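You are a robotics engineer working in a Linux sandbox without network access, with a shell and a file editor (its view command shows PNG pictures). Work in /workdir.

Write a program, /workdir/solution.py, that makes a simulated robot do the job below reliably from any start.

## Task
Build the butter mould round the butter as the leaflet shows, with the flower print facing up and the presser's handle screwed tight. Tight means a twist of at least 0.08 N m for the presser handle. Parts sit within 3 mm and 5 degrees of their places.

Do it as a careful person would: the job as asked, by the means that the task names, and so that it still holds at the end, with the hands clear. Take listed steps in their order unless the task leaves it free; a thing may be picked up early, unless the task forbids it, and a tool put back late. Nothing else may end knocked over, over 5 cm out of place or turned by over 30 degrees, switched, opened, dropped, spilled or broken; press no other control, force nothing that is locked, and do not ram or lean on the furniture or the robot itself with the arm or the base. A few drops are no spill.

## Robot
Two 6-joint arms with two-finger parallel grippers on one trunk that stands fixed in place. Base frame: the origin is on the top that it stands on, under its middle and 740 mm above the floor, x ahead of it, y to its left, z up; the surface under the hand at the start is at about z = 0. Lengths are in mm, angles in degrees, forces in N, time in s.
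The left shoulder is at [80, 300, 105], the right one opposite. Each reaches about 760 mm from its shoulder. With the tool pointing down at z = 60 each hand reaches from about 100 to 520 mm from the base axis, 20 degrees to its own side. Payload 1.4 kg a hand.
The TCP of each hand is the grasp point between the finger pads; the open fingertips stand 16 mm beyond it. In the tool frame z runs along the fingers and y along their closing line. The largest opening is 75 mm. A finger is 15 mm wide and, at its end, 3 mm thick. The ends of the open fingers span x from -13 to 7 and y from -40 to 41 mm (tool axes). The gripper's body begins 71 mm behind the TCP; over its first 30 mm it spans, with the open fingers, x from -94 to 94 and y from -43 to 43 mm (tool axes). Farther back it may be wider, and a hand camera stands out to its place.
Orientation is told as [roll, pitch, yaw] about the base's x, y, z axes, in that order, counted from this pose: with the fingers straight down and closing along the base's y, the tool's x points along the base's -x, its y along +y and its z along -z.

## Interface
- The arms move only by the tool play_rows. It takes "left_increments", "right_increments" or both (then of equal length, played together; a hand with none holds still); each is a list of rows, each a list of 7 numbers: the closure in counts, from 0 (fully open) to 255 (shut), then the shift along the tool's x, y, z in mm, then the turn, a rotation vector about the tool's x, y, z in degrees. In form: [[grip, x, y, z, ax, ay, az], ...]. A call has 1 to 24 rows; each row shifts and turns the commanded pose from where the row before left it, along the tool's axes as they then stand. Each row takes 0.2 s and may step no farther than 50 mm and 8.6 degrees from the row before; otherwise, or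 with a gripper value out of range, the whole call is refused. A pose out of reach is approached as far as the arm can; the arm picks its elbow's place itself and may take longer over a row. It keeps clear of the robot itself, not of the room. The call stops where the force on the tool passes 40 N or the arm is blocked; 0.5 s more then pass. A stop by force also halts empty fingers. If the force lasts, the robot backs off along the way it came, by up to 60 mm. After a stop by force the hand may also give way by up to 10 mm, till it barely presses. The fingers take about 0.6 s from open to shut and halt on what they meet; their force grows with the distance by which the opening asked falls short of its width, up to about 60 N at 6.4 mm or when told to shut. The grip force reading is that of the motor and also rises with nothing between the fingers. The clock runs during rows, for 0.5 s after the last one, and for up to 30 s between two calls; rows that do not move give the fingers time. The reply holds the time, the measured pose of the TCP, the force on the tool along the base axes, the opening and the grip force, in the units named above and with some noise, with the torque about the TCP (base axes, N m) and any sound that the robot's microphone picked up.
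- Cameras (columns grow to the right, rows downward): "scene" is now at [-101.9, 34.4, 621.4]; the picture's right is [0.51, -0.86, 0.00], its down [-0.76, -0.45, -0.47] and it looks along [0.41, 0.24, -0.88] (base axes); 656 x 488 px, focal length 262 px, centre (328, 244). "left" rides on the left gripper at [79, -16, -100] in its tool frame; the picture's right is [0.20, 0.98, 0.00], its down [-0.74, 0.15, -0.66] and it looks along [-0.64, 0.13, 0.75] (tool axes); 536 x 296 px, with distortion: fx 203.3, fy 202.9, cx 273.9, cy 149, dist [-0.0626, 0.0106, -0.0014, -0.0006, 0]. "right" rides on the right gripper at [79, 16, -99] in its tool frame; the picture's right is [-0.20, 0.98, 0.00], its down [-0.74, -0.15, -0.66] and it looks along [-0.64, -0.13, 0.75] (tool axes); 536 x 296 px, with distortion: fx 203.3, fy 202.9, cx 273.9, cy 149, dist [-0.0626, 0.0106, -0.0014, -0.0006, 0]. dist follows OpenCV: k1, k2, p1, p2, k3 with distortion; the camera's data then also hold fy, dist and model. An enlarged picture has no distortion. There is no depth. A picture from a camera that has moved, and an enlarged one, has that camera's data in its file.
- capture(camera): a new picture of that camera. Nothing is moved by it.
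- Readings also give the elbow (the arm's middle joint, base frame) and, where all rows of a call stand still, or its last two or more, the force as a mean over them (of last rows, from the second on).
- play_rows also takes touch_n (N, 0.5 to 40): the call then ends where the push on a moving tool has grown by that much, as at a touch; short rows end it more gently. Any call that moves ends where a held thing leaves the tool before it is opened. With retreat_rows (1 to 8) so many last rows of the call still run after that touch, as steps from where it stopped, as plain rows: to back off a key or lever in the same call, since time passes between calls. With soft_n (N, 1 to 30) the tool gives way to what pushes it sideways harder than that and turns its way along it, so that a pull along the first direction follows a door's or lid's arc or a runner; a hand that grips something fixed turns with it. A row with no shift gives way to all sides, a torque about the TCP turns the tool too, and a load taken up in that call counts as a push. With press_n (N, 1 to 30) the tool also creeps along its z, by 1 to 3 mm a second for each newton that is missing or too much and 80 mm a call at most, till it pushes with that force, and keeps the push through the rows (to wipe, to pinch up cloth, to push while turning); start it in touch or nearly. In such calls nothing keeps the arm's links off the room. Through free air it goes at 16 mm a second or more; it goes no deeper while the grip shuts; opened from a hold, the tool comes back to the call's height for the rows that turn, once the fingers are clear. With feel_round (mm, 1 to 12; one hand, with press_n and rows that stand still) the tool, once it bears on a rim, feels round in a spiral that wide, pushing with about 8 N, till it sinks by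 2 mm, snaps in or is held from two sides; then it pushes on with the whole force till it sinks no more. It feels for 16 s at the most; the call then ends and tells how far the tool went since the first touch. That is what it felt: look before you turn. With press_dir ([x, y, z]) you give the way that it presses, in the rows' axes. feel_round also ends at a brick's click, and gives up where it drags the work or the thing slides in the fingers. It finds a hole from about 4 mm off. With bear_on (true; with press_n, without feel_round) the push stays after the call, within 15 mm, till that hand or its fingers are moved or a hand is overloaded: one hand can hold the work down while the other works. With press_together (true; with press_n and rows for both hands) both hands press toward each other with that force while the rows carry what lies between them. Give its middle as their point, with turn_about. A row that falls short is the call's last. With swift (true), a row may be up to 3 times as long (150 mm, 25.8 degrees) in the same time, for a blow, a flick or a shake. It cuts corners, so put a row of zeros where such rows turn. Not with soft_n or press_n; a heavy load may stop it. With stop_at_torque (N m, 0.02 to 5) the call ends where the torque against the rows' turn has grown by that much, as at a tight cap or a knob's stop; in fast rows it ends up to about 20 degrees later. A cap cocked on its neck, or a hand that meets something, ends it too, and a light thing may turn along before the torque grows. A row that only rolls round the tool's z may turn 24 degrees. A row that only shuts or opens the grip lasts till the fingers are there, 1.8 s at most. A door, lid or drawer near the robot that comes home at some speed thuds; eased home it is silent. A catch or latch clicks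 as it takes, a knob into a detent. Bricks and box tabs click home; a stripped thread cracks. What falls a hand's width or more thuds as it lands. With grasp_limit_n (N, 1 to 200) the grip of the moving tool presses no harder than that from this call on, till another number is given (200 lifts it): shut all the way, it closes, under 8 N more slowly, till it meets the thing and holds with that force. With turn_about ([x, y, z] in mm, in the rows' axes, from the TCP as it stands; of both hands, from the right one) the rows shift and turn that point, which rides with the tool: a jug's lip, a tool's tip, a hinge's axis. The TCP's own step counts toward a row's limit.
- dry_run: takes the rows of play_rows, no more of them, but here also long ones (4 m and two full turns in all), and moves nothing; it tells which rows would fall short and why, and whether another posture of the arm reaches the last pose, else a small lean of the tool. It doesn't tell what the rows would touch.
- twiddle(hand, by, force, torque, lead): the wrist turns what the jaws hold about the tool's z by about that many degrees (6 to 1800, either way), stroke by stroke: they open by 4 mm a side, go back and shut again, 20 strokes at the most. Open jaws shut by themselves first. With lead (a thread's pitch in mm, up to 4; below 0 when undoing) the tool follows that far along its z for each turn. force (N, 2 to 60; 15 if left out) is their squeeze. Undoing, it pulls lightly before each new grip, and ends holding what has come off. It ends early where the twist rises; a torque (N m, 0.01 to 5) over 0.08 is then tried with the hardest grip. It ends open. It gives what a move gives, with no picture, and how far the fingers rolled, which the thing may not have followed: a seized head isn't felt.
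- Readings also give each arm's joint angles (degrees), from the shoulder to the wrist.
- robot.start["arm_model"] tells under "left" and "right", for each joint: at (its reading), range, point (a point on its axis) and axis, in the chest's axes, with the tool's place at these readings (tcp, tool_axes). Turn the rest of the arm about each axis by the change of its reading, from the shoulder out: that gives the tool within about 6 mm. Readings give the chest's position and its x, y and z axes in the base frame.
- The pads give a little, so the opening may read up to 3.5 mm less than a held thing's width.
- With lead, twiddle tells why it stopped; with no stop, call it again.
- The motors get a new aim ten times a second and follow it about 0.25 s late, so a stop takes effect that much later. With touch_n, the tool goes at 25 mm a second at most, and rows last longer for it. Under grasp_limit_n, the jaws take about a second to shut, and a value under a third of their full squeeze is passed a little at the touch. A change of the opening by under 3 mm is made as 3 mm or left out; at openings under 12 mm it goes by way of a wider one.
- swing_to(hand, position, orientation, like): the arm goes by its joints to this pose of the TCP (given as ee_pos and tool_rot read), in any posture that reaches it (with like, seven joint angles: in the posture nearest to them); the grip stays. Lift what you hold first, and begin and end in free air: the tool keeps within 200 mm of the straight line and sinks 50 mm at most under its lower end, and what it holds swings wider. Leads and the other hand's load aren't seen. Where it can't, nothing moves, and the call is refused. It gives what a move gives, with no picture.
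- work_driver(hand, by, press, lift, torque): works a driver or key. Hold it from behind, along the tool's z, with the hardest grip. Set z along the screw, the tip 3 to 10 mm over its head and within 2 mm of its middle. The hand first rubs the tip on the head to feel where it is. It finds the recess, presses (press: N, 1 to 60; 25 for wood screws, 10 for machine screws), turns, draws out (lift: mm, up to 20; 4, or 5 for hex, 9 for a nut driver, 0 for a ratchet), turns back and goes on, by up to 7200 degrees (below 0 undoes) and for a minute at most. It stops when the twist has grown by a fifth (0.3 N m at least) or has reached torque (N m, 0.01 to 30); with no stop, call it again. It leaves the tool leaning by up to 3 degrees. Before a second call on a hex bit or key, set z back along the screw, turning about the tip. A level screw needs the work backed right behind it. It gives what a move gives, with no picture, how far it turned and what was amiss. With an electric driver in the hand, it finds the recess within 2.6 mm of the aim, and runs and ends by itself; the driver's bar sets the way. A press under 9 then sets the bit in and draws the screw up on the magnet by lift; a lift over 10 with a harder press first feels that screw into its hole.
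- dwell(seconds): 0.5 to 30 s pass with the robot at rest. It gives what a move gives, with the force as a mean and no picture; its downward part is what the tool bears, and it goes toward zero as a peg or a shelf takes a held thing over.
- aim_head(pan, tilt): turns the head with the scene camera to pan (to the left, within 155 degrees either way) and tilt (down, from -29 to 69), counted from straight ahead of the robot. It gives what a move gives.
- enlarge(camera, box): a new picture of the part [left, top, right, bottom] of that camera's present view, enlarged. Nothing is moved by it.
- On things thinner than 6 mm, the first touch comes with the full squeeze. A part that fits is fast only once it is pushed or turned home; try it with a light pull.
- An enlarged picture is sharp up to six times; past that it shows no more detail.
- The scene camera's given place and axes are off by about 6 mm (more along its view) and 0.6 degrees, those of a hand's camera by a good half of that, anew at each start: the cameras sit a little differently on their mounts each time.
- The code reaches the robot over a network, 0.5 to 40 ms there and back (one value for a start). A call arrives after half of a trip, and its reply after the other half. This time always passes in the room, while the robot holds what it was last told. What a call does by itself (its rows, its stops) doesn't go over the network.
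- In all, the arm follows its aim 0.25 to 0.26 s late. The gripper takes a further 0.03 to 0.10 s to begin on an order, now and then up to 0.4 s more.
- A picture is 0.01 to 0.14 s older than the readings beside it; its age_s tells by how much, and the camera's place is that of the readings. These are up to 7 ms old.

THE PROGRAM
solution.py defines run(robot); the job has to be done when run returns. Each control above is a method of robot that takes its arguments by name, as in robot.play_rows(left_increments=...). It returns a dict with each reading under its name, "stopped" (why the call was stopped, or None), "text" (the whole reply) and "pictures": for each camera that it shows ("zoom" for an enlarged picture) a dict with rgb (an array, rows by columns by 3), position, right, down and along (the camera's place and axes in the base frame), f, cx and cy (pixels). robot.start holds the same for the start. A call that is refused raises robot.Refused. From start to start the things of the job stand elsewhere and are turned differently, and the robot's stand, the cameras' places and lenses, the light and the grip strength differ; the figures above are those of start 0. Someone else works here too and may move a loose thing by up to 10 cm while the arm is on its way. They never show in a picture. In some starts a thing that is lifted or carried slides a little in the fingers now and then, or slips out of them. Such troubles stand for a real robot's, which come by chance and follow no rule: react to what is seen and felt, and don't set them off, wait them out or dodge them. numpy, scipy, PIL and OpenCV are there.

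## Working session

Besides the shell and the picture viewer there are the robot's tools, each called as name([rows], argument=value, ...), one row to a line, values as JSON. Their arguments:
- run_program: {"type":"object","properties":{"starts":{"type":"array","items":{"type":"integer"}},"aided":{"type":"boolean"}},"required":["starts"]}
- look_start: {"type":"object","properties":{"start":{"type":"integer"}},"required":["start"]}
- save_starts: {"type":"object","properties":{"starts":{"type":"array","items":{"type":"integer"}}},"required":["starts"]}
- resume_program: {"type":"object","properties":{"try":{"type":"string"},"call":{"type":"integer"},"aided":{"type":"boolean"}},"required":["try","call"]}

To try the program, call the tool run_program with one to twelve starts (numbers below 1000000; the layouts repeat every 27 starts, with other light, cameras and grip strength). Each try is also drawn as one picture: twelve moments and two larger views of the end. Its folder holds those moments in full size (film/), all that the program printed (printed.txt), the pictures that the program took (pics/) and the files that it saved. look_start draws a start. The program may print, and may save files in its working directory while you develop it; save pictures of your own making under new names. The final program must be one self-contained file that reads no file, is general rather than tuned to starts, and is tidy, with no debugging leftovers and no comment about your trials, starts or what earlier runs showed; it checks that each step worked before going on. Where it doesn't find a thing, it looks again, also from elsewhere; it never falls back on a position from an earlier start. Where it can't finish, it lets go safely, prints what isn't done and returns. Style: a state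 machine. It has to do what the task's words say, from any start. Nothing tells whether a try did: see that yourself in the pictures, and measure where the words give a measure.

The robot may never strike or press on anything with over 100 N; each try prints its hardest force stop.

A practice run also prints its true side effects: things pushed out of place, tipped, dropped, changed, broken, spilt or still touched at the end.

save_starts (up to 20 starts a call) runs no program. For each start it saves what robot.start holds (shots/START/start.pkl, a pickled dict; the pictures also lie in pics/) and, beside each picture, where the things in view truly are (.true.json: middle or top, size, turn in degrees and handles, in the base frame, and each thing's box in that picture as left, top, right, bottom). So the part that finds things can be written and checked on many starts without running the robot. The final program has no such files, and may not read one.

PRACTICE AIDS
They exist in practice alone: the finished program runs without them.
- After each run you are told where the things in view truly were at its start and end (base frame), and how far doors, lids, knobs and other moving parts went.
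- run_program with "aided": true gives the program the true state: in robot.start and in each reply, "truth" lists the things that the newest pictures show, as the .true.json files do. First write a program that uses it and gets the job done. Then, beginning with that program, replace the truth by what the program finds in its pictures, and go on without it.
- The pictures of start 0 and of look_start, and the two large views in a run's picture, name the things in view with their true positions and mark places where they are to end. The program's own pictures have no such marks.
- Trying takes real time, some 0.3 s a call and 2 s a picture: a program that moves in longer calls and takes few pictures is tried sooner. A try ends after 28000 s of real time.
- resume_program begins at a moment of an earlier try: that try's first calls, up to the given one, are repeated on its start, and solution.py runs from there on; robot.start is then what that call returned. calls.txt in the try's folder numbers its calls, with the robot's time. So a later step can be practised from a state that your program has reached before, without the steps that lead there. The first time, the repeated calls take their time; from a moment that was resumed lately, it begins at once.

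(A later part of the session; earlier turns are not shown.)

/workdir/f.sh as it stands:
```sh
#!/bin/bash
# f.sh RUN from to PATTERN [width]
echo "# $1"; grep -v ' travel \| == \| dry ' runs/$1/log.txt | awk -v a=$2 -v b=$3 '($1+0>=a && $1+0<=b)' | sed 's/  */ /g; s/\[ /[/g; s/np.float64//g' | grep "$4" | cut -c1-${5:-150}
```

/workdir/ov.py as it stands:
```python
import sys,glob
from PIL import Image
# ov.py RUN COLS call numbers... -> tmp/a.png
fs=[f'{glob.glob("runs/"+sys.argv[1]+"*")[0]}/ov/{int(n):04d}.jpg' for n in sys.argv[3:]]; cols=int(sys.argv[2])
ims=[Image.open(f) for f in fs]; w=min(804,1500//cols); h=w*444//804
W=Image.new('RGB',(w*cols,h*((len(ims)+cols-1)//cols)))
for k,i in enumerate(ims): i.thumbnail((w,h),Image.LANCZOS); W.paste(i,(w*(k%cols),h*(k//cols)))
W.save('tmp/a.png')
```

View /workdir/tmp/a.png

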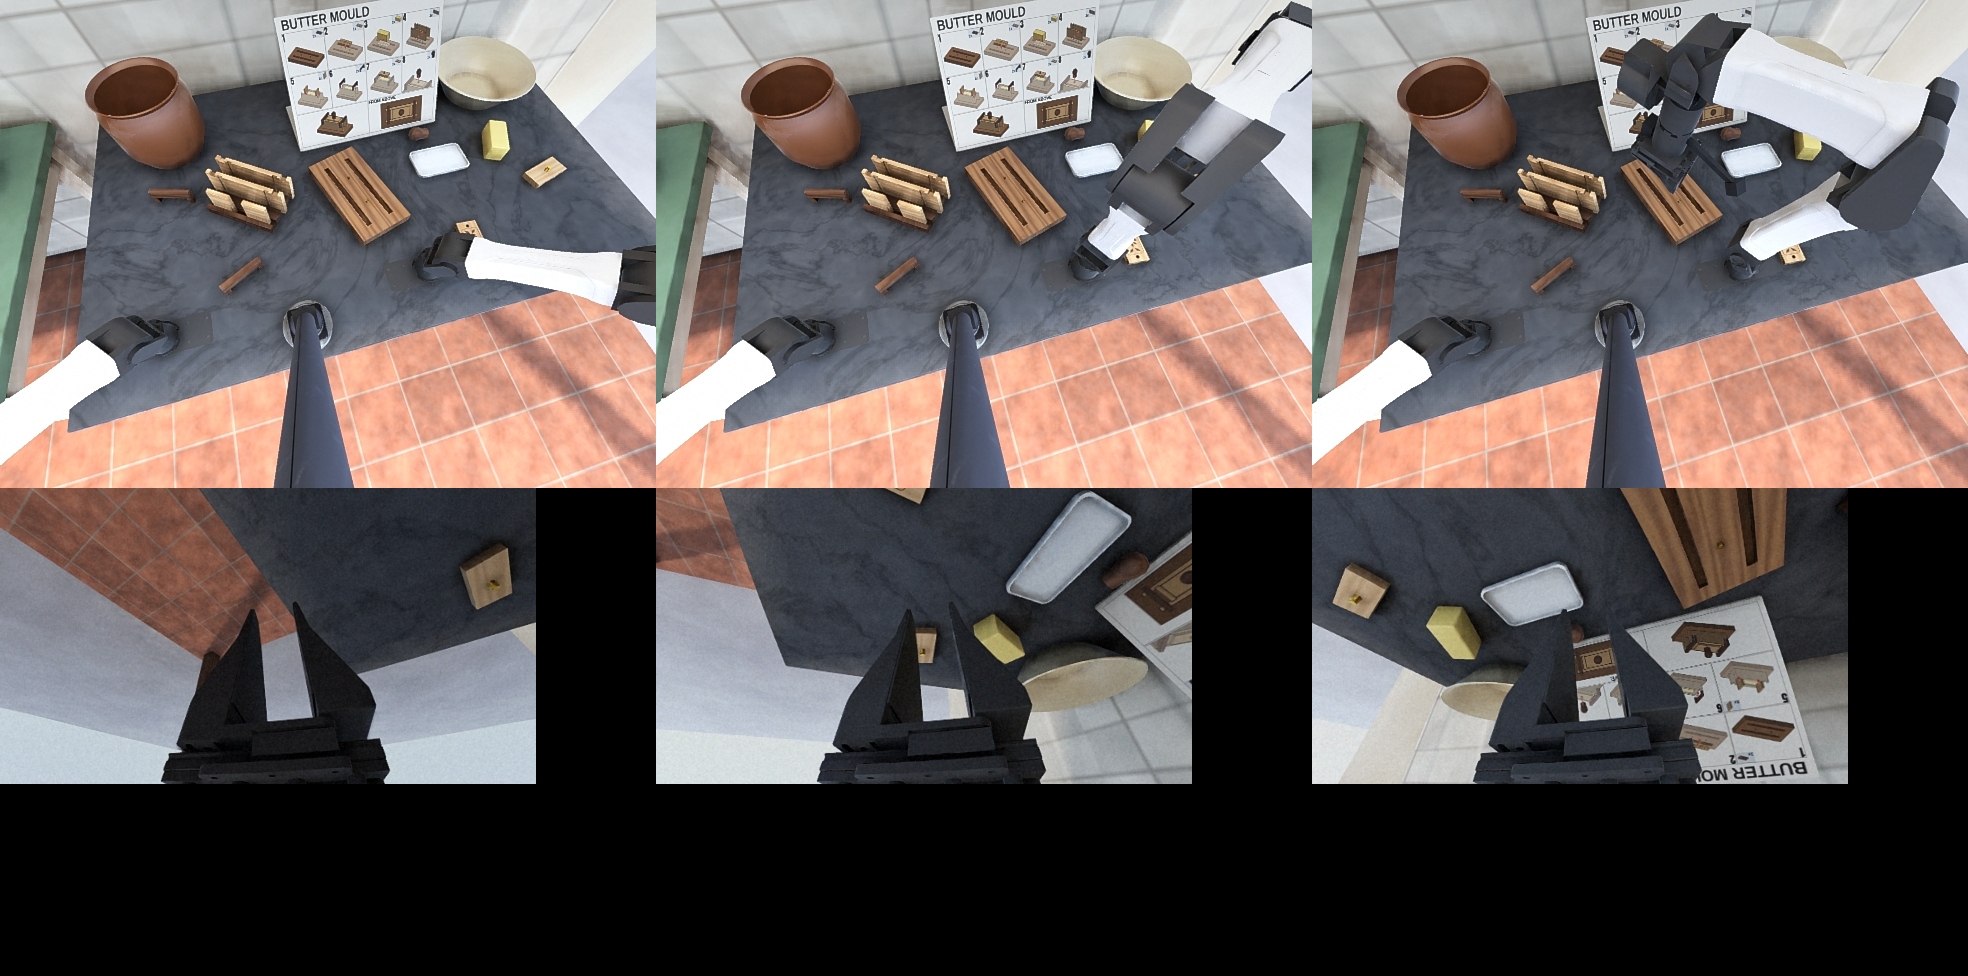

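```bash
cd /workdir; python3 ov.py 042_start173 2 62 65 83 139; grep TRUTH runs/042_start173/log.txt | head -8 | cut -c1-400; cat tmp/rp.py; cat tmp/c4.py
```

```text
   1     3  TRUTH base(297,-202,18 y17 t0) plate(91,-433,6 y-4 t0) butter(359,-631,24 y-25 t0) side(389,41,46 y-126 t0) end(287,57,42 y-36 t0) yoke(146,116,21 y27 t0) side(352,68,46 y-126 t0) end(342,133,42 y-36 t0) yoke(408,260,21 y163 t0) presser(230,-718,15 y106 t0) handle(446,-436,17 y177 t82) leaflet(583,-301,133 y-89 t0) butter saucer(347,-460,6 y-90 t0) cream crock(604,260,97 y-90 t0) board
  89   103  TRUTH plate(91,-433,6 y-5 t0)
  90   104  TRUTH plate(88,-430,22 y-5 t1)
  91   108  TRUTH plate(306,-198,65 y16 t20)
  93   109  TRUTH plate(309,-197,48 y17 t15)
  97   116  TRUTH plate(311,-197,41 y17 t4)
  98   118  TRUTH plate(291,-203,54 y17 t2)
  99   119  TRUTH plate(291,-203,47 y17 t2)
# replay watches: rp.py KINDS RUNGLOB...   (env PATCH = python code applied after loading)
import os,sys,glob,json,re as _re
os.chdir('/workdir'); SRC=''.join(open(f'src/{n}.py').read() for n in 'head kin shape vision find parts arm world rummage eyes plan job'.split())
for a,b in json.loads(os.environ.get('SUB','[]')): assert a in SRC,a; SRC=SRC.replace(a,b)
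os.makedirs('/tmp/rp',exist_ok=True); H=open('src/harness.py').read(); os.chdir('/tmp/rp'); exec(SRC+H); os.chdir('/workdir')
from PIL import Image
def pic(f):
    d=json.load(open(f[:-4]+'.json')); d['rgb']=np.array(Image.open(f).convert('RGB')); return d
class Fake:
    n=0;t=0;dir=None
    class Refused(Exception): pass
    def capture(s,camera): s.n+=1; return {'pictures':{camera:pic(s.files[s.n])}}
    def enlarge(s,camera,box): s.n+=1; return {'pictures':{'zoom':pic(s.files[s.n])}}
def files(d):
    ns=[int(l.split()[0]) for l in open(d+'/calls.txt') if 'capture' in l or 'enlarge' in l]
    fs=[f for f in sorted(glob.glob(d+'/pics/*.png'),key=lambda f:int(f.split('/')[-1].split('_')[0]))]
    return dict(zip(ns[::-1],fs[::-1]))
ROBOT=Fake(); VERB=int(os.environ.get('V',0)); OUT=[]
def trace(*a):
    if a[0]=='  ERR': OUT.append(a[3])
    if VERB: print(ROBOT.n,*[f"{x:.2f}" if isinstance(x,(float,np.floating)) else x for x in a])
draw_=show
def show(job,v,label,num=None):
    if VERB and isinstance(v,list):
        os.chdir('/tmp/rp'); [draw_(job,x,label,ROBOT.n-len(v)+1+k) for k,x in enumerate(v)]; os.chdir('/workdir')
    if isinstance(v,list): compare(job,label)
def known(log,n):
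    KNOWN.clear()
    for l in log:
        if ' TRUTH ' in l and int(l.split()[0])<=n:
            now=[(m[0],*map(int,m[1:])) for m in _re.findall(r"(\w+)\((-?\d+),(-?\d+),(-?\d+) y(-?\d+) t(\d+)\)",l)]
            KNOWN[:]=[t for t in KNOWN if t[0] in('side','end','yoke') or t[0] not in [x[0] for x in now]]+now
def tryw(job):
    try: job.watch()
    except Setback as e: print("setback",ROBOT.dir,ROBOT.n,e)
def load_ck(d,n):
    ROBOT.files=files(d); ROBOT.dir=d; job,state,ROBOT.n=Loader(open(f'{d}/ck/{n:04d}.pkl','rb')).load(); return job
if __name__=='__main__':
  for kind in sys.argv[1].split(','):
    E=[]
    for d in [d for g in sys.argv[2:] for d in sorted(glob.glob(f'runs/{g}*'))]:
        log=open(d+'/log.txt').read().splitlines(); job=None
        for l in log:
            w=l.split()
            if w[2:4]==['==','line_up'] and w[4]==kind and job is None: job=load_ck(d,int(w[0])); OUT.clear()
            elif job and w[2]=='watch': ROBOT.n=int(w[0])-3; known(log,int(w[0])); job.gripping=lambda:True; tryw(job)
            elif job and w[2]=='==':
                if OUT and w[3]!='recover': E.append(OUT[-1]); VERB and print(d,w[0],OUT[-1])
                job=None
    E=np.array(E); print(kind,len(E),'mean',E.mean(0),'rms',np.sqrt((E**2).mean(0)),'worst x',np.sort(np.abs(E[:,0]))[-4:],'y',np.sort(np.abs(E[:,1]))[-3:])
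exec(open('/workdir/tmp/rp.py').read().split("if __name__")[0])
d='runs/'+sys.argv[1]
for n in map(int,sys.argv[2:]):
    n=min((int(f[:4]) for f in os.listdir(d+'/ck')),key=lambda m:abs(m-n))
    job=load_ck(d,n); w=job.world; s=job.leg.side
    H=w.leverage('base')-adjoint(inv(w.pose('base'))@w.pose(s+' camera'))@w.leverage(s+' camera')
    print(n,'q',job.arm.q.round(),'off',w.value[s+' joints'].round(1),'stand',untwist(w.value[s+' stand']).round(1),'slack',untwist(w.value[s]).round(1),'sd',np.sqrt(np.diag(H@w.cov@H.T))[:3].round(1))
```

View /workdir/tmp/a.png

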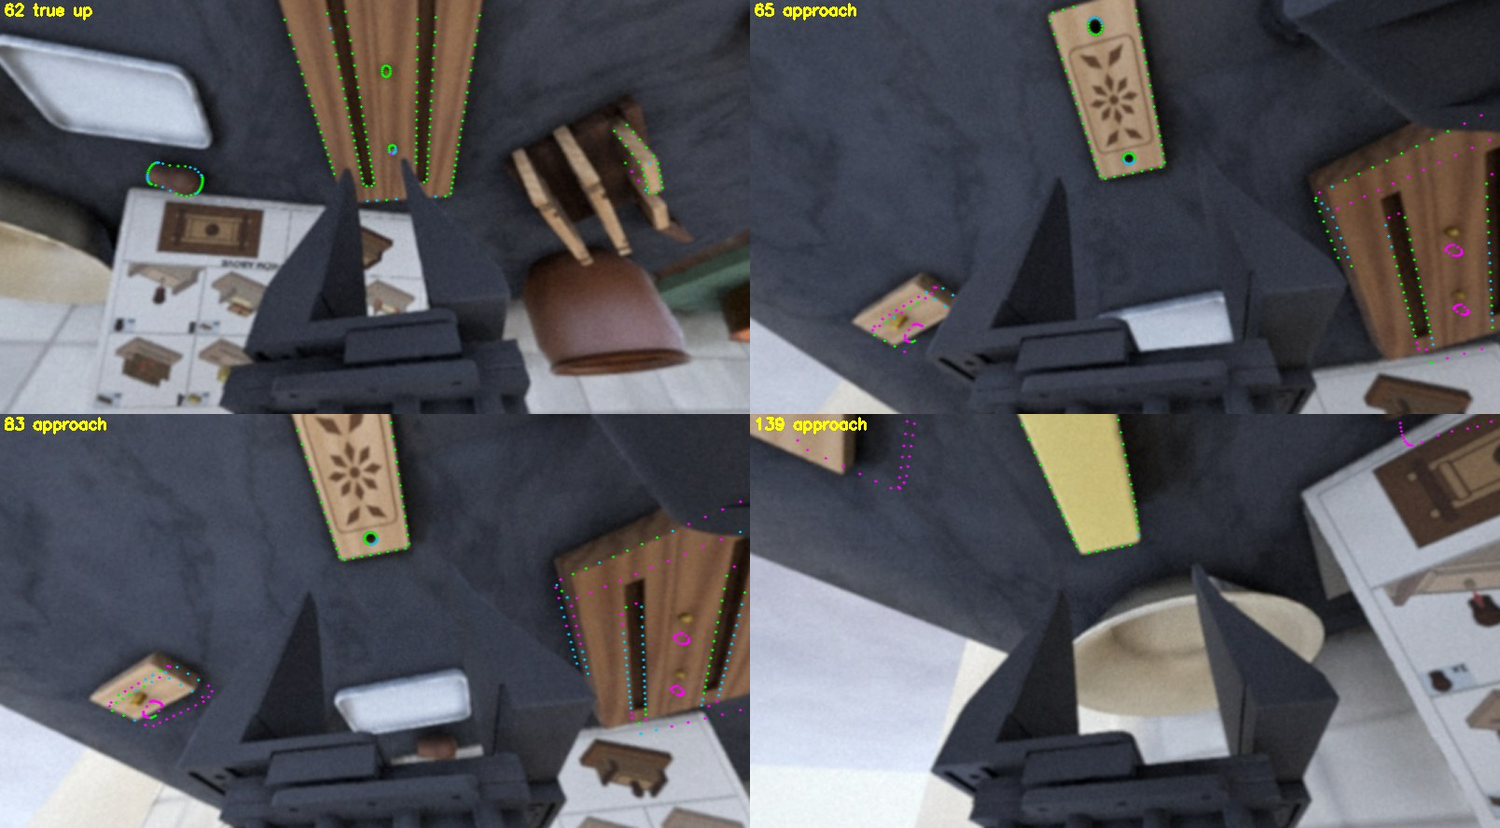

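```bash
cd /workdir
for s in 171:107 174:141 175:119 184:140; do a=${s%:*}; n=${s#*:}; echo "## $a"; ./f.sh 042_start$a $((n-16)) $((n+20)) "TRUTH|ERR|CHECK|off|SETB|watch \[|note . butter" 150 | head -32; done
```

```text
## 171
# 042_start171
## 174
# 042_start174
## 175
# 042_start175
## 184
# 042_start184
```

```bash
cd /workdir; cat f.sh; for s in 171:107 174:141 175:119 184:140; do a=${s%:*}; n=${s#*:};  ./f.sh 042_start$a $((n-10)) $((n+20)) "TRUTH\|ERR\|CHECK\|off bu\|SETB\|watch \[\|note . butter" 150 | head -24; done
```

```text
#!/bin/bash
# f.sh RUN from to PATTERN [width]
echo "# $1"; grep -v ' travel \| == \| dry ' runs/$1/log.txt | awk -v a=$2 -v b=$3 '($1+0>=a && $1+0<=b)' | sed 's/  */ /g; s/\[ /[/g; s/np.float64//g' | grep "$4" | cut -c1-${5:-150}
# 042_start171
 97 112 note r butter 0.71 0.56 44 0.06 [-0.05 0.04 -0.05 0.02 0. 0.01] True
 97 112 note r butter 0.69 0.32 40 0.13 [0.01 0.04 -0.08 -0.01 -0.01 0.01] True
 97 112 note s butter 0.77 0.70 80 0.16 [-0.12 0.09 0.01 0.04 0.05 0.01] True
 97 112 ERR watch butter [0.16 -0.43 -0.51] tilt 0.42 1
 97 112 watch [-0.2 0.58 1.49 0.35 0.1 0.08] in hand [-0.34 0.23 0.65 -0.37 -1.8 0.1 ]
 98 114 TRUTH butter(420,-217,64 y91 t0)
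 103 116 note r butter 0.96 0.94 51 0.15 [0.06 -0.11 -0.01 0.02 -0.02 -0.24] True
 103 116 note r butter 0.98 0.89 54 0.11 [-0.06 -0.02 0.03 -0.01 -0.04 -0.07] True
 103 116 note s butter 0.08 0.09 87 0.01 [0.02 -0.02 -0.01 -0.01 0. -0.01] False
 103 116 ERR check butter [1.77 -2.25 0.01] tilt 0.05 0
 107 120 note r butter 0.91 0.90 40 2.05 [0.38 -0.24 0. 0.34 0.01 -0. ] True
 107 120 note r butter 0.92 0.92 62 1.35 [0.19 -0.18 0.11 0.13 0. -0.02] True
 107 120 note s butter 0.29 0.09 102 8.03 [1.01 -0.07 0.07 -0. 0.08 -0.02] False
 107 120 ERR check butter [1.55 -1.88 0.03] tilt 0.37 0
 107 120 CHECK butter True [-1.53 2.02 0.03 0.33 -0.04 0.03]
 107 120 off butter [1.55 -1.88 0.03 -0.33 0.04 0.03]
 107 120 SETBACK the butter does not sit right
 122 132 note s butter 0.78 0.73 104 19.98 [1.37 -0.87 -0.29 -0.1 0.1 -0.08] True
 122 132 off butter [0.55 -1.49 -0.19 -0.2 -0.03 -0.05]
# 042_start174
 131 127 note l butter 0.79 0.72 44 0.07 [-0.03 -0.04 -0.05 -0.03 -0. 0.01] True
 131 127 note l butter 0.74 0.29 44 0.08 [0.04 0.01 -0.08 -0.01 0.01 -0.01] True
 131 127 note s butter 0.96 0.95 38 0.37 [0.06 0.11 0.1 -0.01 0.02 -0.01] True
 131 127 ERR watch butter [-1.71 -0.59 -1.04] tilt 0.20 0
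 131 127 watch [0.93 -0.52 2.97 0.01 -0.21 0.12] in hand [-0.49 0.53 2.37 -0.08 -0.71 0.18]
 132 130 TRUTH butter(393,230,64 y-6 t0)
 137 132 note l butter 0.91 0.79 46 0.13 [-0.23 -0.1 0.06 0.03 0. -0.05] True
 137 132 note l butter 0.94 0.89 63 0.11 [0.07 0. 0.05 -0. 0.04 -0.02] True
 137 132 note s butter 0.40 0.26 76 0.16 [-0.13 0.02 -0.02 0. -0.01 -0.01] True
 137 132 ERR check butter [-3.24 -0.47 0.02] tilt 0.04 0
 141 137 note l butter 0.95 0.87 32 0.70 [-0.09 -0.15 -0.04 0.22 -0. 0.01] True
 141 137 note l butter 0.95 0.88 63 0.77 [-0.41 -0.05 0.04 0.08 -0.01 -0. ] True
 141 137 note s butter 0.47 0.25 95 0.18 [-0.1 -0.04 -0.05 0.02 0. 0.01] True
 141 137 ERR check butter [-2.99 -0.25 -0. ] tilt 0.29 0
 141 137 CHECK butter True [2.1 -0.74 -0. 0.29 0.05 0.11]
 141 137 off butter [-2.12 0.86 -0. -0.29 -0.05 0.11]
 141 137 SETBACK the butter does not sit right
 156 148 note s butter 0.50 0.27 97 0.30 [-0.12 -0.07 -0.06 0.02 0.01 0.01] True
 156 148 note s butter 0.98 0.98 97 0.32 [-1.81 -0.88 -0.22 -0.46 -0.06 0.06] True
 156 148 off butter [-0.3 1.55 -0.23 0.17 0.01 0.17]
# 042_start175
 109 115 note r butter 0.77 0.63 45 0.26 [0.19 0.06 -0.05 0.01 -0.12 -0.01] True
 109 115 note r butter 0.92 0.92 44 0.30 [-0.14 0.06 -0.04 -0.02 -0.01 -0.02] True
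 109 115 note s butter 0.68 0.54 40 0.46 [-0.16 -0.1 0.03 0.06 0. -0.03] True
 109 115 ERR watch butter [-1.63 0.43 -1.55] tilt 0.37 0
 109 115 watch [0.48 0.68 0.45 0.27 -0.27 0.13] in hand [-2.8 -0.37 4.39 -0.16 -1.27 0.13]
 110 117 TRUTH butter(439,-190,64 y-5 t0)
 115 119 note r butter 0.93 0.85 47 2.19 [1.33 -0.3 0.08 0.09 0.06 -0.11] True
 115 119 note r butter 0.96 0.87 62 0.56 [0.28 -0.02 0.1 0.04 0.04 0.15] True
 115 119 note s butter 0.98 0.98 61 1.42 [0.51 0.21 -0.06 0.06 0.03 -0.04] True
 115 119 ERR check butter [-0.22 -0.28 0. ] tilt 0.13 0
 119 122 note r butter 0.97 0.96 33 0.06 [0.12 -0.01 0.01 0.03 0.01 0.01] True
 119 122 note r butter 0.97 0.97 64 0.37 [0.3 -0.01 0.1 0.04 0.02 0.04] True
 119 122 note s butter 0.98 0.98 88 0.15 [0.09 0.03 -0.02 -0.03 0. -0.03] True
 119 122 ERR check butter [-0.07 -0.29 0.02] tilt 0.16 0
 119 122 CHECK butter True [1.84 0.93 0.02 0.21 0.05 -0.06]
 119 122 off butter [1.86 0.84 0.02 0.21 0.05 -0.06]
 119 122 SETBACK the butter does not sit right
 134 134 note s butter 0.98 0.98 94 0.07 [0.02 0.05 -0. -0.02 -0.01 -0.02] True
 134 134 off butter [1.86 0.87 0.02 0.19 0.04 -0.07]
# 042_start184
 130 149 note r butter 0.72 0.45 47 0.20 [0.1 0.01 0.05 -0. 0.09 -0.02] True
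 130 149 note r butter 0.95 0.94 51 0.06 [0.01 -0.03 -0.05 0.01 -0.02 -0.01] True
 130 149 note s butter 0.00 0.00 0 0.00 [0. 0. 0. 0. 0. 0.] False
 130 149 ERR watch butter [-5.2 -1.16 -3.56] tilt 0.36 1
 130 149 watch [-0.36 -0.07 3.44 -0.07 0.32 -0. ] in hand [2.54 -0.37 7.34 -0.13 -0.17 -0.28]
 131 150 TRUTH butter(395,24,64 y156 t0)
 136 153 note r butter 0.78 0.46 49 0.10 [0.2 0.06 0.05 -0.04 0.02 0.01] True
 136 153 note r butter 0.73 0.53 82 0.07 [-0. -0.05 0.04 0. 0. -0.05] True
 136 153 note s butter 0.13 0.08 54 0.00 [0. 0.02 -0. 0.01 0. 0. ] False
 136 153 note r butter 0.88 0.75 49 3.78 [1.67 -0.21 0.07 0.02 0.06 -0.05] True
 136 153 note r butter 0.74 0.53 82 0.36 [0.16 -0.11 0.03 0.02 0.02 -0.07] True
 136 153 note s butter 0.36 0.17 56 0.10 [-0.01 0.05 -0. 0.01 0. -0.07] True
 136 153 note s butter 0.45 0.16 56 0.96 [0.41 0.06 -0.03 0. 0.02 0.59] True
 136 153 note r butter 0.59 0.35 80 0.35 [-0.09 -0.15 0.02 0.06 0.01 -0.06] True
 136 153 note r butter 0.80 0.58 49 1.85 [0.95 0.01 0.04 0.04 0.06 -0.19] True
 136 153 note r butter 0.96 0.96 49 1.81 [5.21 0.26 1.27 0.07 -0.38 -0.07] True
 136 153 note r butter 0.81 0.66 82 0.33 [0.08 0.14 -0.21 0.37 -0.15 0.03] True
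 136 153 note s butter 0.62 0.22 56 1.48 [0.02 1.52 0.13 1.96 0.12 0.05] True
 136 153 ERR check butter [-2.93 -0.61 1.2 ] tilt 2.44 0
 140 158 note r butter 0.95 0.94 34 0.36 [0.11 0.25 0.14 0.15 -0.04 -0.02] True
 140 158 note r butter 0.92 0.91 67 0.83 [0.24 -0.16 -0.04 -0.44 -0.2 0.04] True
 140 158 note s butter 0.52 0.19 72 0.09 [0.06 -0.01 -0.06 0.03 0.02 0.03] True
 140 158 ERR check butter [-2.75 -0.5 1.14] tilt 2.19 0
```

```bash
cd /workdir; python3 ov.py 042_start171 3 101 102 103 105 106 107; ./f.sh 042_start171 95 107 "base\|whole\|plate\|relaxed\|opened" 150; ./f.sh 042_start174 129 141 "base\|whole\|plate\|relaxed\|opened" 150
```

```text
# 042_start171
 97 112 whole [0.88 0.71 0.9 0.88 0.85 0.83]
 97 112 note r base 0.93 0.92 79 0.29 [0.03 -0.08 0.24 0. -0.04 -0.02] True
 97 112 note r base 0.91 0.88 84 0.06 [0.01 0.01 -0.04 0.03 -0.02 -0.02] True
 97 112 note s base 0.86 0.84 362 0.11 [-0.02 0.08 -0.01 0. 0.01 0.01] True
 97 112 note r plate 0.73 0.71 26 0.00 [-0.03 -0. 0.01 -0. -0. -0. ] True
 98 114 opened [-1.16 1.06 0.66] 50.30
 103 116 whole [0.59 0.5 0.64 0.56 0.73 0.69]
 103 116 note s base 0.73 0.69 551 0.01 [-0.03 -0.08 0.01 0.01 0. 0.03] True
 103 116 note r base 0.84 0.61 184 2.84 [-1.49 -0.21 0.47 -1.66 -0.62 -0.24] True
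 103 116 note r base 0.82 0.79 206 1.22 [0.12 0.17 0.31 -0.01 0.07 -0.15] True
 103 116 whole [0.73 0.69 0.83 0.61 0.83 0.81]
 103 116 note r base 0.88 0.82 90 0.10 [0.04 -0.03 0.02 0.02 -0.02 0.01] True
 103 116 note r base 0.78 0.74 150 0.10 [0. 0.04 0.03 -0. 0.02 -0.01] True
 103 116 note s base 0.85 0.83 385 0.03 [0. 0.04 -0. -0. 0. -0. ] True
 103 116 note r plate 0.25 0.31 9 0.00 [-0.01 -0. 0. 0. -0. -0. ] False
 107 120 whole [0.87 0.73 0.79 0.59 0.72 0.68]
 107 120 note r base 0.92 0.89 100 2.01 [0.57 1.28 -0.18 0.15 -0.09 0.06] True
 107 120 note r base 0.94 0.86 168 0.14 [0.07 0.03 -0.08 0.05 0.01 0.03] True
 107 120 note s base 0.87 0.84 389 0.03 [-0.02 -0.02 0.01 -0.01 0. -0.01] True
 107 120 note r plate 0.82 0.96 0 0.00 [-0.01 -0. 0. -0. -0. -0. ] False
 107 120 off plate [0.46 -0.17 0.24 -0.22 0.02 0.11]
# 042_start174
 131 127 whole [0.89 0.71 0.94 0.86 0.9 0.89]
 131 127 note l base 0.93 0.93 82 0.55 [0.03 -0.3 0.25 0. -0.02 -0.01] True
 131 127 note l base 0.94 0.86 82 0.15 [0.01 -0.04 -0.02 -0.01 -0.01 0.06] True
 131 127 note s base 0.92 0.91 240 0.28 [0.05 0.12 -0.02 -0. -0.01 -0. ] True
 131 127 note l plate 0.76 0.71 26 0.02 [0.02 -0.02 0.02 0.02 -0.01 -0. ] True
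 132 130 opened [1.72 -0.12 1.53] 50.30
 137 132 whole [0.74 0.25 0.72 0.34 0.81 0.73]
 137 132 note s base 0.81 0.73 456 0.02 [0.05 0.03 -0. 0.01 -0. -0.01] True
 137 132 note l base 0.84 0.80 133 0.69 [2.67 0.29 0.44 -0.51 0.2 0.11] True
 137 132 note l base 0.76 0.78 222 2.73 [-0.77 -0.11 -0.06 -0.02 0.59 0.15] True
 137 132 whole [0.8 0.69 0.83 0.82 0.76 0.77]
 137 132 note l base 0.90 0.89 66 0.05 [-0.03 -0.02 -0.01 0.01 -0. -0.03] True
 137 132 note l base 0.84 0.74 130 0.40 [-0.12 -0.03 -0.03 0.03 0.08 0.04] True
 137 132 note s base 0.89 0.80 282 0.03 [-0.01 0.03 -0. -0. -0.01 -0. ] True
 137 132 note l plate 0.61 0.77 1 0.00 [-0. -0. 0. 0. -0. -0.] False
 141 137 whole [0.83 0.8 0.83 0.81 0.79 0.66]
 141 137 note l base 0.87 0.78 57 1.08 [0.29 0.88 -0.27 0.11 -0.05 -0.06] True
 141 137 note l base 0.89 0.80 143 0.19 [0. -0.01 -0.11 0.06 -0.02 -0.01] True
 141 137 note s base 0.90 0.83 312 0.02 [-0.03 -0.02 0. -0. -0. 0. ] True
 141 137 note l plate 0.00 0.00 0 0.00 [0. 0. 0. 0. 0. 0.] False
 141 137 off plate [0.29 0.55 0.14 -0.2 0.04 -0.15]
```

View /workdir/tmp/a.png

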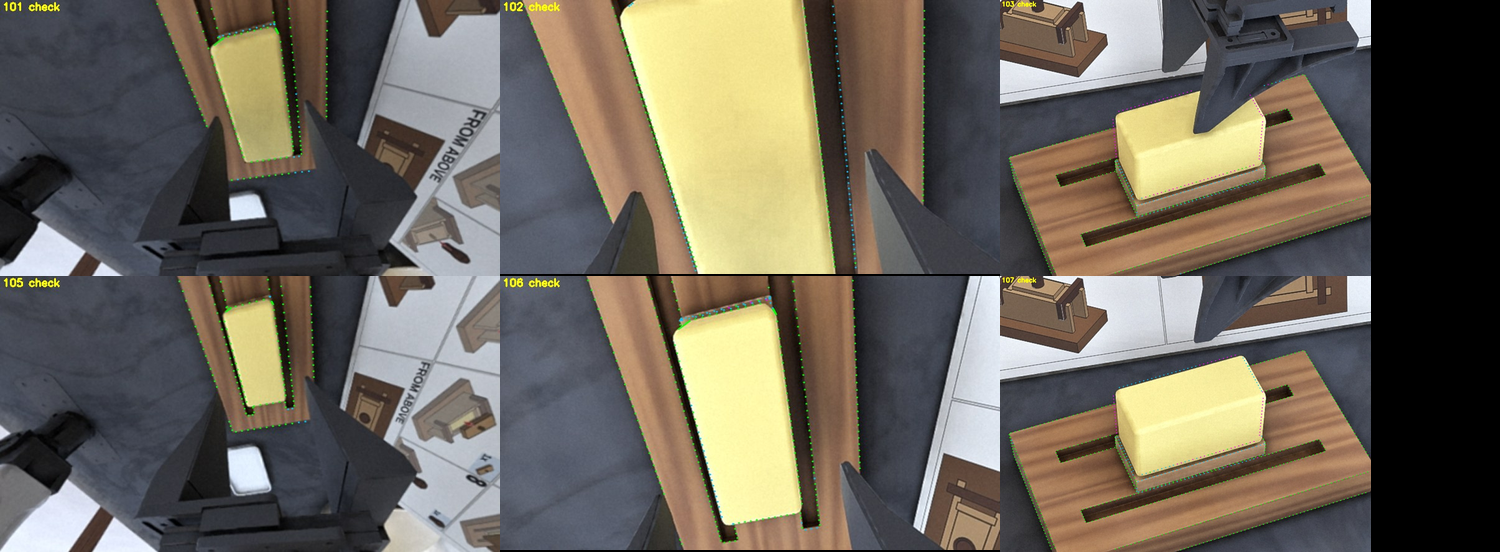

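```bash
cd /workdir; ./f.sh 042_start184 106 131 "butter\|grasp\|watch" 140 | head -40; python3 ov.py 042_start184 3 113 114 115 128 129 130; grep -n "butter" src/parts.py src/plan.py
```

```text
# 042_start184
 107 132 TRUTH butter(394,21,74 y157 t1)
 108 132 note r butter 0.51 0.41 36 2.24 [0.1 0.14 -1.85 -0.06 -0.63 -0.35] True
 108 132 note r butter 0.32 0.25 41 0.32 [0.03 0.07 -0.12 -0.02 -0.2 -0.1 ] False
 108 132 note s butter 0.00 0.00 0 0.00 [0. 0. 0. 0. 0. 0.] False
 108 132 note r butter 0.74 0.68 35 1.92 [1.47 -0.18 -3.33 0.07 -2.55 0.26] True
 108 132 note r butter 0.59 0.62 39 0.09 [0.12 -0.04 -0.16 0.02 -0.17 0.04] True
 108 132 note s butter 0.09 0.61 0 0.00 [0. 0. -0. 0. -0. -0.] False
 108 132 note s butter 0.00 0.00 0 0.00 [0. 0. 0. 0. 0. 0.] False
 108 132 note r butter 0.91 0.91 37 4.12 [0.57 -0.29 -5.41 0.14 -0.78 0.4 ] True
 108 132 note r butter 0.67 0.41 41 2.07 [-4.44 -0.01 -0.08 0.01 0.21 -0. ] True
 108 132 MISHAP butter [0.38 0.52 0.57] [-3.94 -0.14 -4.95 0.12 -0.58 0.28]
 108 132 ERR watch butter [-5.15 -1.62 -3.28] tilt 1.53 1
 108 132 watch [0. 3.08 6.73 1.02 -1.18 0.69] in hand [2.5 -0.2 6.3 -0.07 -0.47 -0.3 ]
 109 135 TRUTH butter(395,22,70 y156 t2)
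 110 136 TRUTH butter(395,23,70 y156 t2)
 113 136 note r butter 0.66 0.41 42 1.22 [0.13 -0.01 -0.16 0.01 0.42 -0. ] True
 113 136 note r butter 0.94 0.94 43 0.23 [-0.17 -0.06 -0.26 0.02 0.22 0. ] True
 113 136 note s butter 0.00 0.00 0 0.00 [0. 0. 0. 0. 0. 0.] False
 113 136 no mishap butter [0.7] [-0.09 -0.02 -0.33 0.02 0.62 -0.01]
 113 136 ERR watch butter [-3.94 -0.72 -3.02] tilt 0.78 2
 113 136 watch [0.37 1.49 2.98 0.43 0.61 0.09] in hand [2.17 -0.23 6.6 -0.09 0.16 -0.29]
 115 140 TRUTH butter(392,22,71 y156 t1)
 116 141 TRUTH butter(395,25,64 y156 t0)
 119 141 note r butter 0.57 0.12 43 0.14 [-0.03 0.03 -0.1 -0.01 0.03 -0.04] True
 119 141 note r butter 0.83 0.69 43 0.14 [0.05 0.02 -0.09 -0. -0.07 -0.02] True
 119 141 note s butter 0.00 0.00 0 0.00 [0. 0. 0. 0. 0. 0.] False
 119 141 note r butter 0.72 0.45 48 0.19 [-1.05 0.07 -0.15 -0.01 -0.03 -0.11] True
 119 141 note r butter 0.85 0.75 51 0.21 [0.03 0.08 0.21 -0.02 -0.03 -0.05] True
 119 141 note s butter 0.04 0.73 0 0.00 [0. 0. 0. 0. -0. -0.] False
 119 141 note s butter 0.00 0.00 0 0.00 [0. 0. 0. 0. 0. 0.] False
 119 141 note r butter 0.95 0.95 42 0.40 [0.57 -0.19 -0.76 0.03 -0.72 0.13] True
 119 141 note r butter 0.67 0.43 48 0.26 [-1.25 0.04 0.07 -0.01 0.19 -0.07] True
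 119 141 no mishap butter [0.55 0.56 0.6 ] [-0.69 -0.1 -0.61 0.03 -0.54 0.03]
 119 141 ERR watch butter [-5.25 -1.57 -3.86] tilt 0.78 0
 119 141 watch [0.45 -1.23 -3.86 0.31 -0.75 0.03] in hand [3.05 -0.34 7.36 -0.11 -0.37 -0.32]
 120 144 TRUTH butter(395,24,71 y156 t1)
 121 145 TRUTH butter(392,21,66 y156 t1)
 122 146 TRUTH butter(394,23,69 y156 t1)
 125 146 note r butter 0.68 0.43 43 1.33 [0.34 0.01 0. 0. 0.17 -0.02] True
src/parts.py:36:    "butter": Shape().rounded("butter", (-52, 52, -23.5, 23.5, 0, 48), 4),
src/parts.py:51:BULK = {"base": (130, 70, 25, 0), "plate": (54, 25, 12, 0), "butter": (52, 23.5, 48, 0), "side": (100, 6, 76, 0),
src/parts.py:56:PLACES = {"plate": shift(z=25), "butter": shift(z=37), "side A": flat(0, 32, 0, 17), "side B": flat(0, -32, 180, 17),
src/parts.py:61:USUAL_REST = {"base": shift(z=3), "butter": shift(z=2), "handle": LYING}
src/plan.py:9:GATES = {"plate": [7], "butter": [-1.5], "side": [8], "end": [68], "yoke": [30, 8], "presser": [8], "handle": [14]}
src/plan.py:12:SKEW_OUT = {"yoke": (36, [0], [25]), "butter": (24, [0, 30], [10, 20]), "plate": (6, [0, 10], [4, 12]),
src/plan.py:50:    "butter": pinch(TOP["butter"], 47, 32),
src/plan.py:72:    for R in Rotation.create_group("O").as_matrix().round() if kind not in ("butter", "handle") else []:Traceback (most recent call last):
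  File "/workdir/ov.py", line 5, in <module>
    ims=[Image.open(f) for f in fs]; w=min(804,1500//cols); h=w*444//804
         ~~~~~~~~~~^^^
    fp = builtins.open(filename, "rb")
FileNotFoundError: [Errno 2] No such file or directory: 'runs/042_start184/ov/0114.jpg'
```

View /workdir/tmp/a.png

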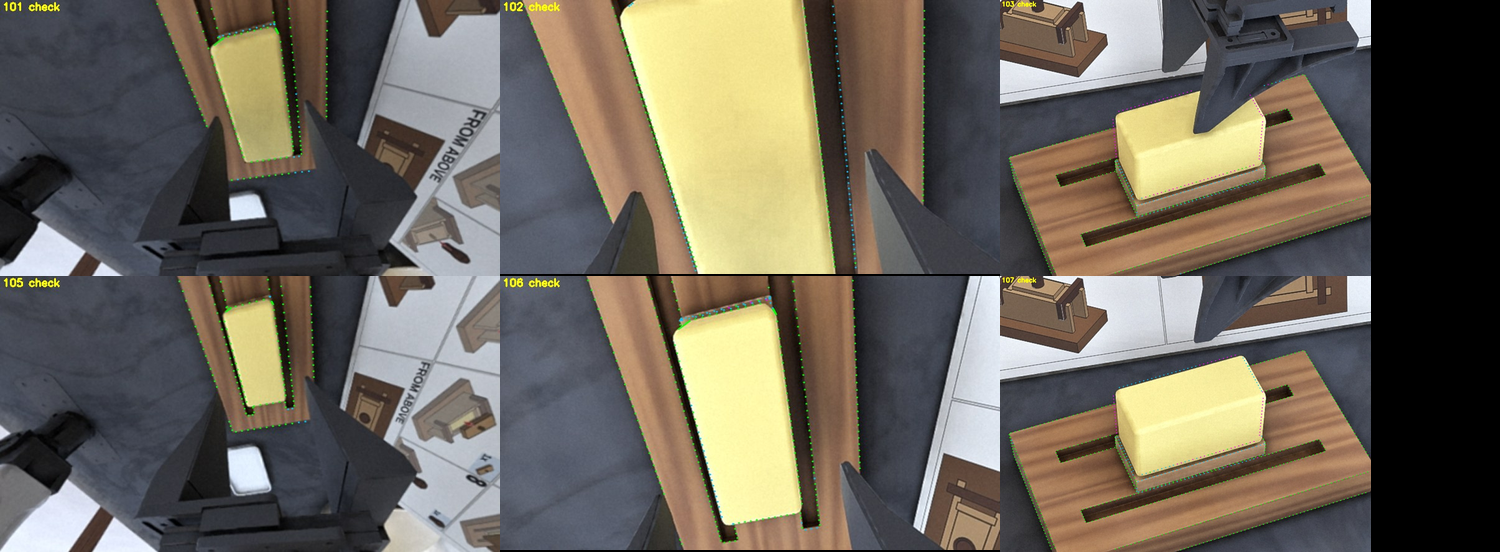

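```bash
cd /workdir; python3 ov.py 042_start184 2 128 129 && echo ok; ./f.sh 042_start184 92 107 "butter\|grasp" 140 | head -20; sed -n 25,75p src/parts.py
```

```text
ok
# 042_start184
 93 114 note r butter 0.93 0.92 41 1.66 [-0.16 0.58 1.99 -0.31 0.15 0.14] True
 96 116 note r butter 0.96 0.94 53 0.71 [0.06 0.59 0.46 -0.14 0.13 0.11] True
 96 116 note r butter 0.98 0.98 53 0.05 [-0. -0.02 -0.01 0.02 0.05 0.04] True
 96 116 no mishap butter [0.9] [0. -0.02 0.09 -0.01 0.01 0.03]
 96 116 ERR grasp butter [1.97 -0.97 0.69] tilt 0.10 0
 100 121 butter 45.10 44.60 6.50
 100 121 grasp [-0.86 0.23 0.7 -0.03 0.11 -0.1 ] 44.60 6.50
 101 122 TRUTH butter(307,-452,40 y-4 t0)
 102 128 TRUTH butter(450,-195,94 y98 t3)
 103 131 TRUTH butter(393,22,89 y156 t1)
 105 132 TRUTH butter(394,22,74 y157 t1)
 107 132 TRUTH butter(394,21,74 y157 t1)
                              for z, x0, x1, y0, y1 in FINGER)
        shape.prism("hand", tip, knuckle).prism("hand", knuckle, root)
        shape.lines([[tip[1], tip[2], UP, [1, 0, 0]]], False)
    return shape.solid(box_planes((-94, 6, -28 - opening / 2, 28 + opening / 2, -85, -55)), "hand")


FINGER = [(16, -6, 6.5, 0, 2.75), (-9.8, -25.3, 6.5, 0, 7.3), (-56, -73.6, 7.2, 4.9, 26)]
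HANDLE_PROFILE = [(14, 0), (14, 16), (18, 30), (18, 40), (13, 48), (6, 51)]
SHAPES = {
    "base": make_base(),
    "plate": make_plate(),
    "butter": Shape().rounded("butter", (-52, 52, -23.5, 23.5, 0, 48), 4),
    "side": Shape().block("pale", (-100, 100, -6, 6, 0, 76), cuts=[(x - 7.5, x + 7.5, -6, 6, 68, 76) for x in (-83, 83)],
                          hollows=[(x - 6.2, x + 6.2, -6, -2.2, 0, 76) for x in (-61.3, 61.3)]),
    "end": Shape().block("pale", (-29, 29, -5.7, 5.7, 0, 68)),
    "yoke": Shape().block("dark", (-51, 51, -7, 7, 0, 42), cuts=[(-39, 39, -7, 7, 0, 22)]),
    "presser": Shape().block("pale", (-54, 54, -25, 25, 0, 15)).lathe("brass", [(6, 15), (6, 26.5), (4.5, 29)]),
    "handle": Shape().lathe("dark", HANDLE_PROFILE, facets=32),
    "rack": Shape().block("dark", (-90, 90, -66, 66, 0, 22), cuts=[(-90, 90, y - 7, y + 7, 8, 22) for y in (-46, 0, 46)]),
    "saucer": Shape().block("white", (-75, 75, -45, 45, 0, 12), cuts=[(-70, 70, -40, 40, 4, 12)], bevel=0.5),
    "crock": Shape().lathe("dark", [(80, 0), (110, 110), (100, 193)]),
    "bowl": Shape().lathe("white", [(80, 0), (150, 85)]),
    "leaflet": Shape().solid(prism_planes(*([[-210, y, z], [210, y, z], [210, -96, z], [-210, -96, z]]
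                                            for y, z in ((96, 0), (-39, 265)))), "white"),
}
# Half length, half width, height and the radius by which the outline is rounded out.
BULK = {"base": (130, 70, 25, 0), "plate": (54, 25, 12, 0), "butter": (52, 23.5, 48, 0), "side": (100, 6, 76, 0),
        "end": (29, 5.7, 68, 0), "yoke": (51, 7, 42, 0), "presser": (54, 25, 15, 0), "handle": (0, 0, 51, 18),
        "rack": (90, 66, 22, 0), "saucer": (75, 45, 12, 0), "crock": (0, 0, 200, 120), "bowl": (0, 0, 85, 154),
        "leaflet": (215, 100, 265, 0)}
IN_RACK = {"side 1": flat(0, 46, 0, 8), "side 2": flat(0, 0, 0, 8), "end 1": flat(-47, -46, 0, 8), "end 2": flat(47, -46, 0, 8)}
PLACES = {"plate": shift(z=25), "butter": shift(z=37), "side A": flat(0, 32, 0, 17), "side B": flat(0, -32, 180, 17),
          "end A": flat(61.3, 0, 90, 25), "end B": flat(-61.3, 0, 90, 25), "yoke A": flat(83, 0, 90, 63),
          "yoke B": flat(-83, 0, 90, 63), "presser": shift(z=85), "handle": shift(z=100)}
SPINS = {"side": [0], "handle": range(0, 360, 15)}
LYING = shift(z=17) @ turn("y", 82) @ shift(z=-25.5)
USUAL_REST = {"base": shift(z=3), "butter": shift(z=2), "handle": LYING}


def nearest_place(kind, T):
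    """The place in the mould, either way round, that is nearest to this pose."""
    places = [P @ turn("z", spin) for goal, P in PLACES.items() if goal.startswith(kind) for spin in SPINS.get(kind, [0, 180])]
    return min(places, key=lambda P: np.linalg.norm(untwist(inv(P) @ T)))


def corners(kind):
    """Points whose hull is the thing."""
    if kind in ("crock", "bowl", "handle"):
        return SHAPES[kind].edges[:, 0]
    if kind == "leaflet":
        return np.r_[grid([-210, 210], [96], [0]), grid([-210, 210], [-39], [265])]
```

View /workdir/tmp/a.png

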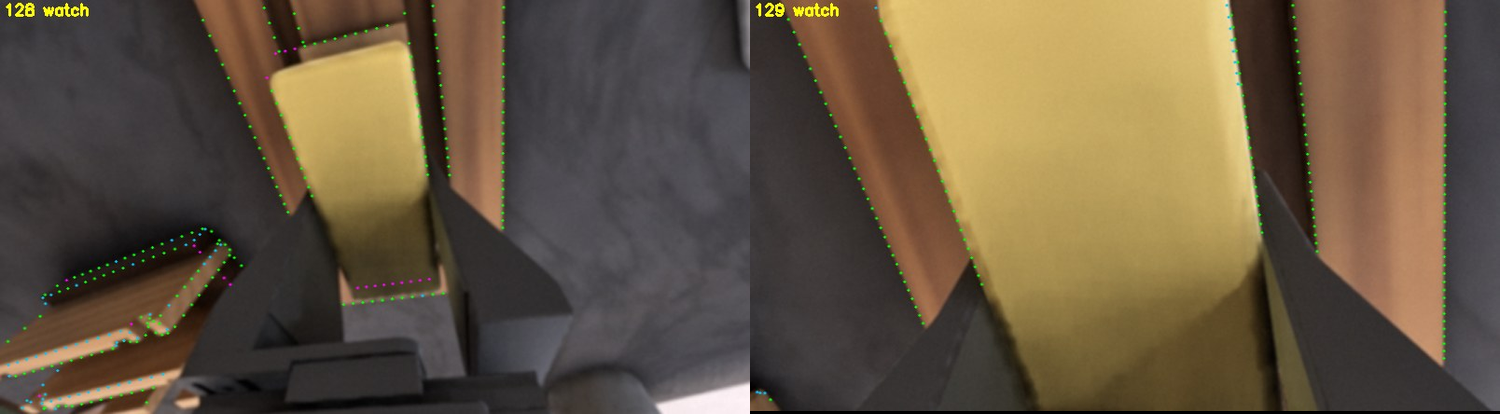

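```bash
cd /workdir; grep -h " butter 4" runs/04[012]_*/log.txt | awk '{print $4,$5,$6}' | sort -k3 -n | awk '{printf "%s/%s/%s  ",$1,$2,$3}'; echo; grep -il "dent" runs/04*/printed.txt runs/04*/*.txt 2>/dev/null | head -3; ls runs/042_start184
```

```text
45.10/45.20/3.10  45.10/45.50/3.10  45.10/45.20/3.20  45.10/45.30/3.20  45.10/45.40/3.20  45.10/45.30/3.30  45.10/45.20/3.40  45.10/45.20/3.50  45.10/45.20/3.50  45.10/45.20/3.50  45.10/45.40/3.50  45.10/45.40/3.50  45.10/45.30/3.60  45.10/45.20/3.70  45.10/45.40/3.70  45.10/45.40/3.70  45.10/45.20/3.80  45.10/45.30/3.80  45.10/45.30/3.80  45.10/45.40/3.80  45.10/45.40/3.80  45.10/45.30/3.90  45.10/45.30/3.90  45.10/45.20/4.10  45.10/45.20/4.10  45.10/45.40/4.10  45.10/45.20/4.20  45.10/45.50/4.50  45.10/44.60/5.50  45.10/44.70/5.60  45.10/44.90/6.10  45.10/44.50/6.30  45.10/44.40/6.40  45.10/44.60/6.50  45.10/44.50/7.20  45.10/44.40/7.30  45.10/44.10/7.90  45.10/44.30/8.10  
runs/040_start50/log.txt
runs/040_start52/log.txt
runs/040_start54/log.txt
calls.txt
ck
film
film.png
log.txt
ov
pics
printed.txt
solution.py
```

```bash
cd /workdir; grep -B3 " butter 4" runs/04[012]_*/log.txt | grep "STOPPED\| butter 4" | sed 's/runs.//; s/.log.txt.//' | cut -c1-110 | awk '/STOPPED/{s=$0; next} {print $1,$2,$6,$7,(s?"STOP":""); s=""}' | sort -k4 -n | tail -16; sed -n 98,102p runs/042_start184/calls.txt | cut -c1-260
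```

```text
041_start140 78 45.30 3.90 
041_start136 107 45.20 4.10 
042_start183 77 45.40 4.10 
042_start184 167 45.20 4.10 
042_start171 80 45.20 4.20 
041_start148 79 45.50 4.50 
040_start57 136 44.60 5.50 STOP
041_start142 89 44.70 5.60 
040_start52 109 44.90 6.10 
041_start141 166 44.50 6.30 STOP
040_start54 188 44.40 6.40 STOP
042_start184 100 44.60 6.50 STOP
040_start58 85 44.50 7.20 STOP
042_start181 94 44.40 7.30 STOP
040_start54 125 44.10 7.90 STOP
040_start79 112 44.30 8.10 STOP
98 118.6 s play_rows
99 119.4 s play_rows
100 120.9 s play_rows
101 122.2 s play_rows
102 127.6 s play_rows
022 findings: butter crushed by grasp_limit closing (use position control instead); note_slid accepted wild fits at low support; check too strict; side boards knocked out (27, 32).
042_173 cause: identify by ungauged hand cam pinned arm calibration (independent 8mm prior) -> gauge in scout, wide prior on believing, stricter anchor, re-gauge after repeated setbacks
```

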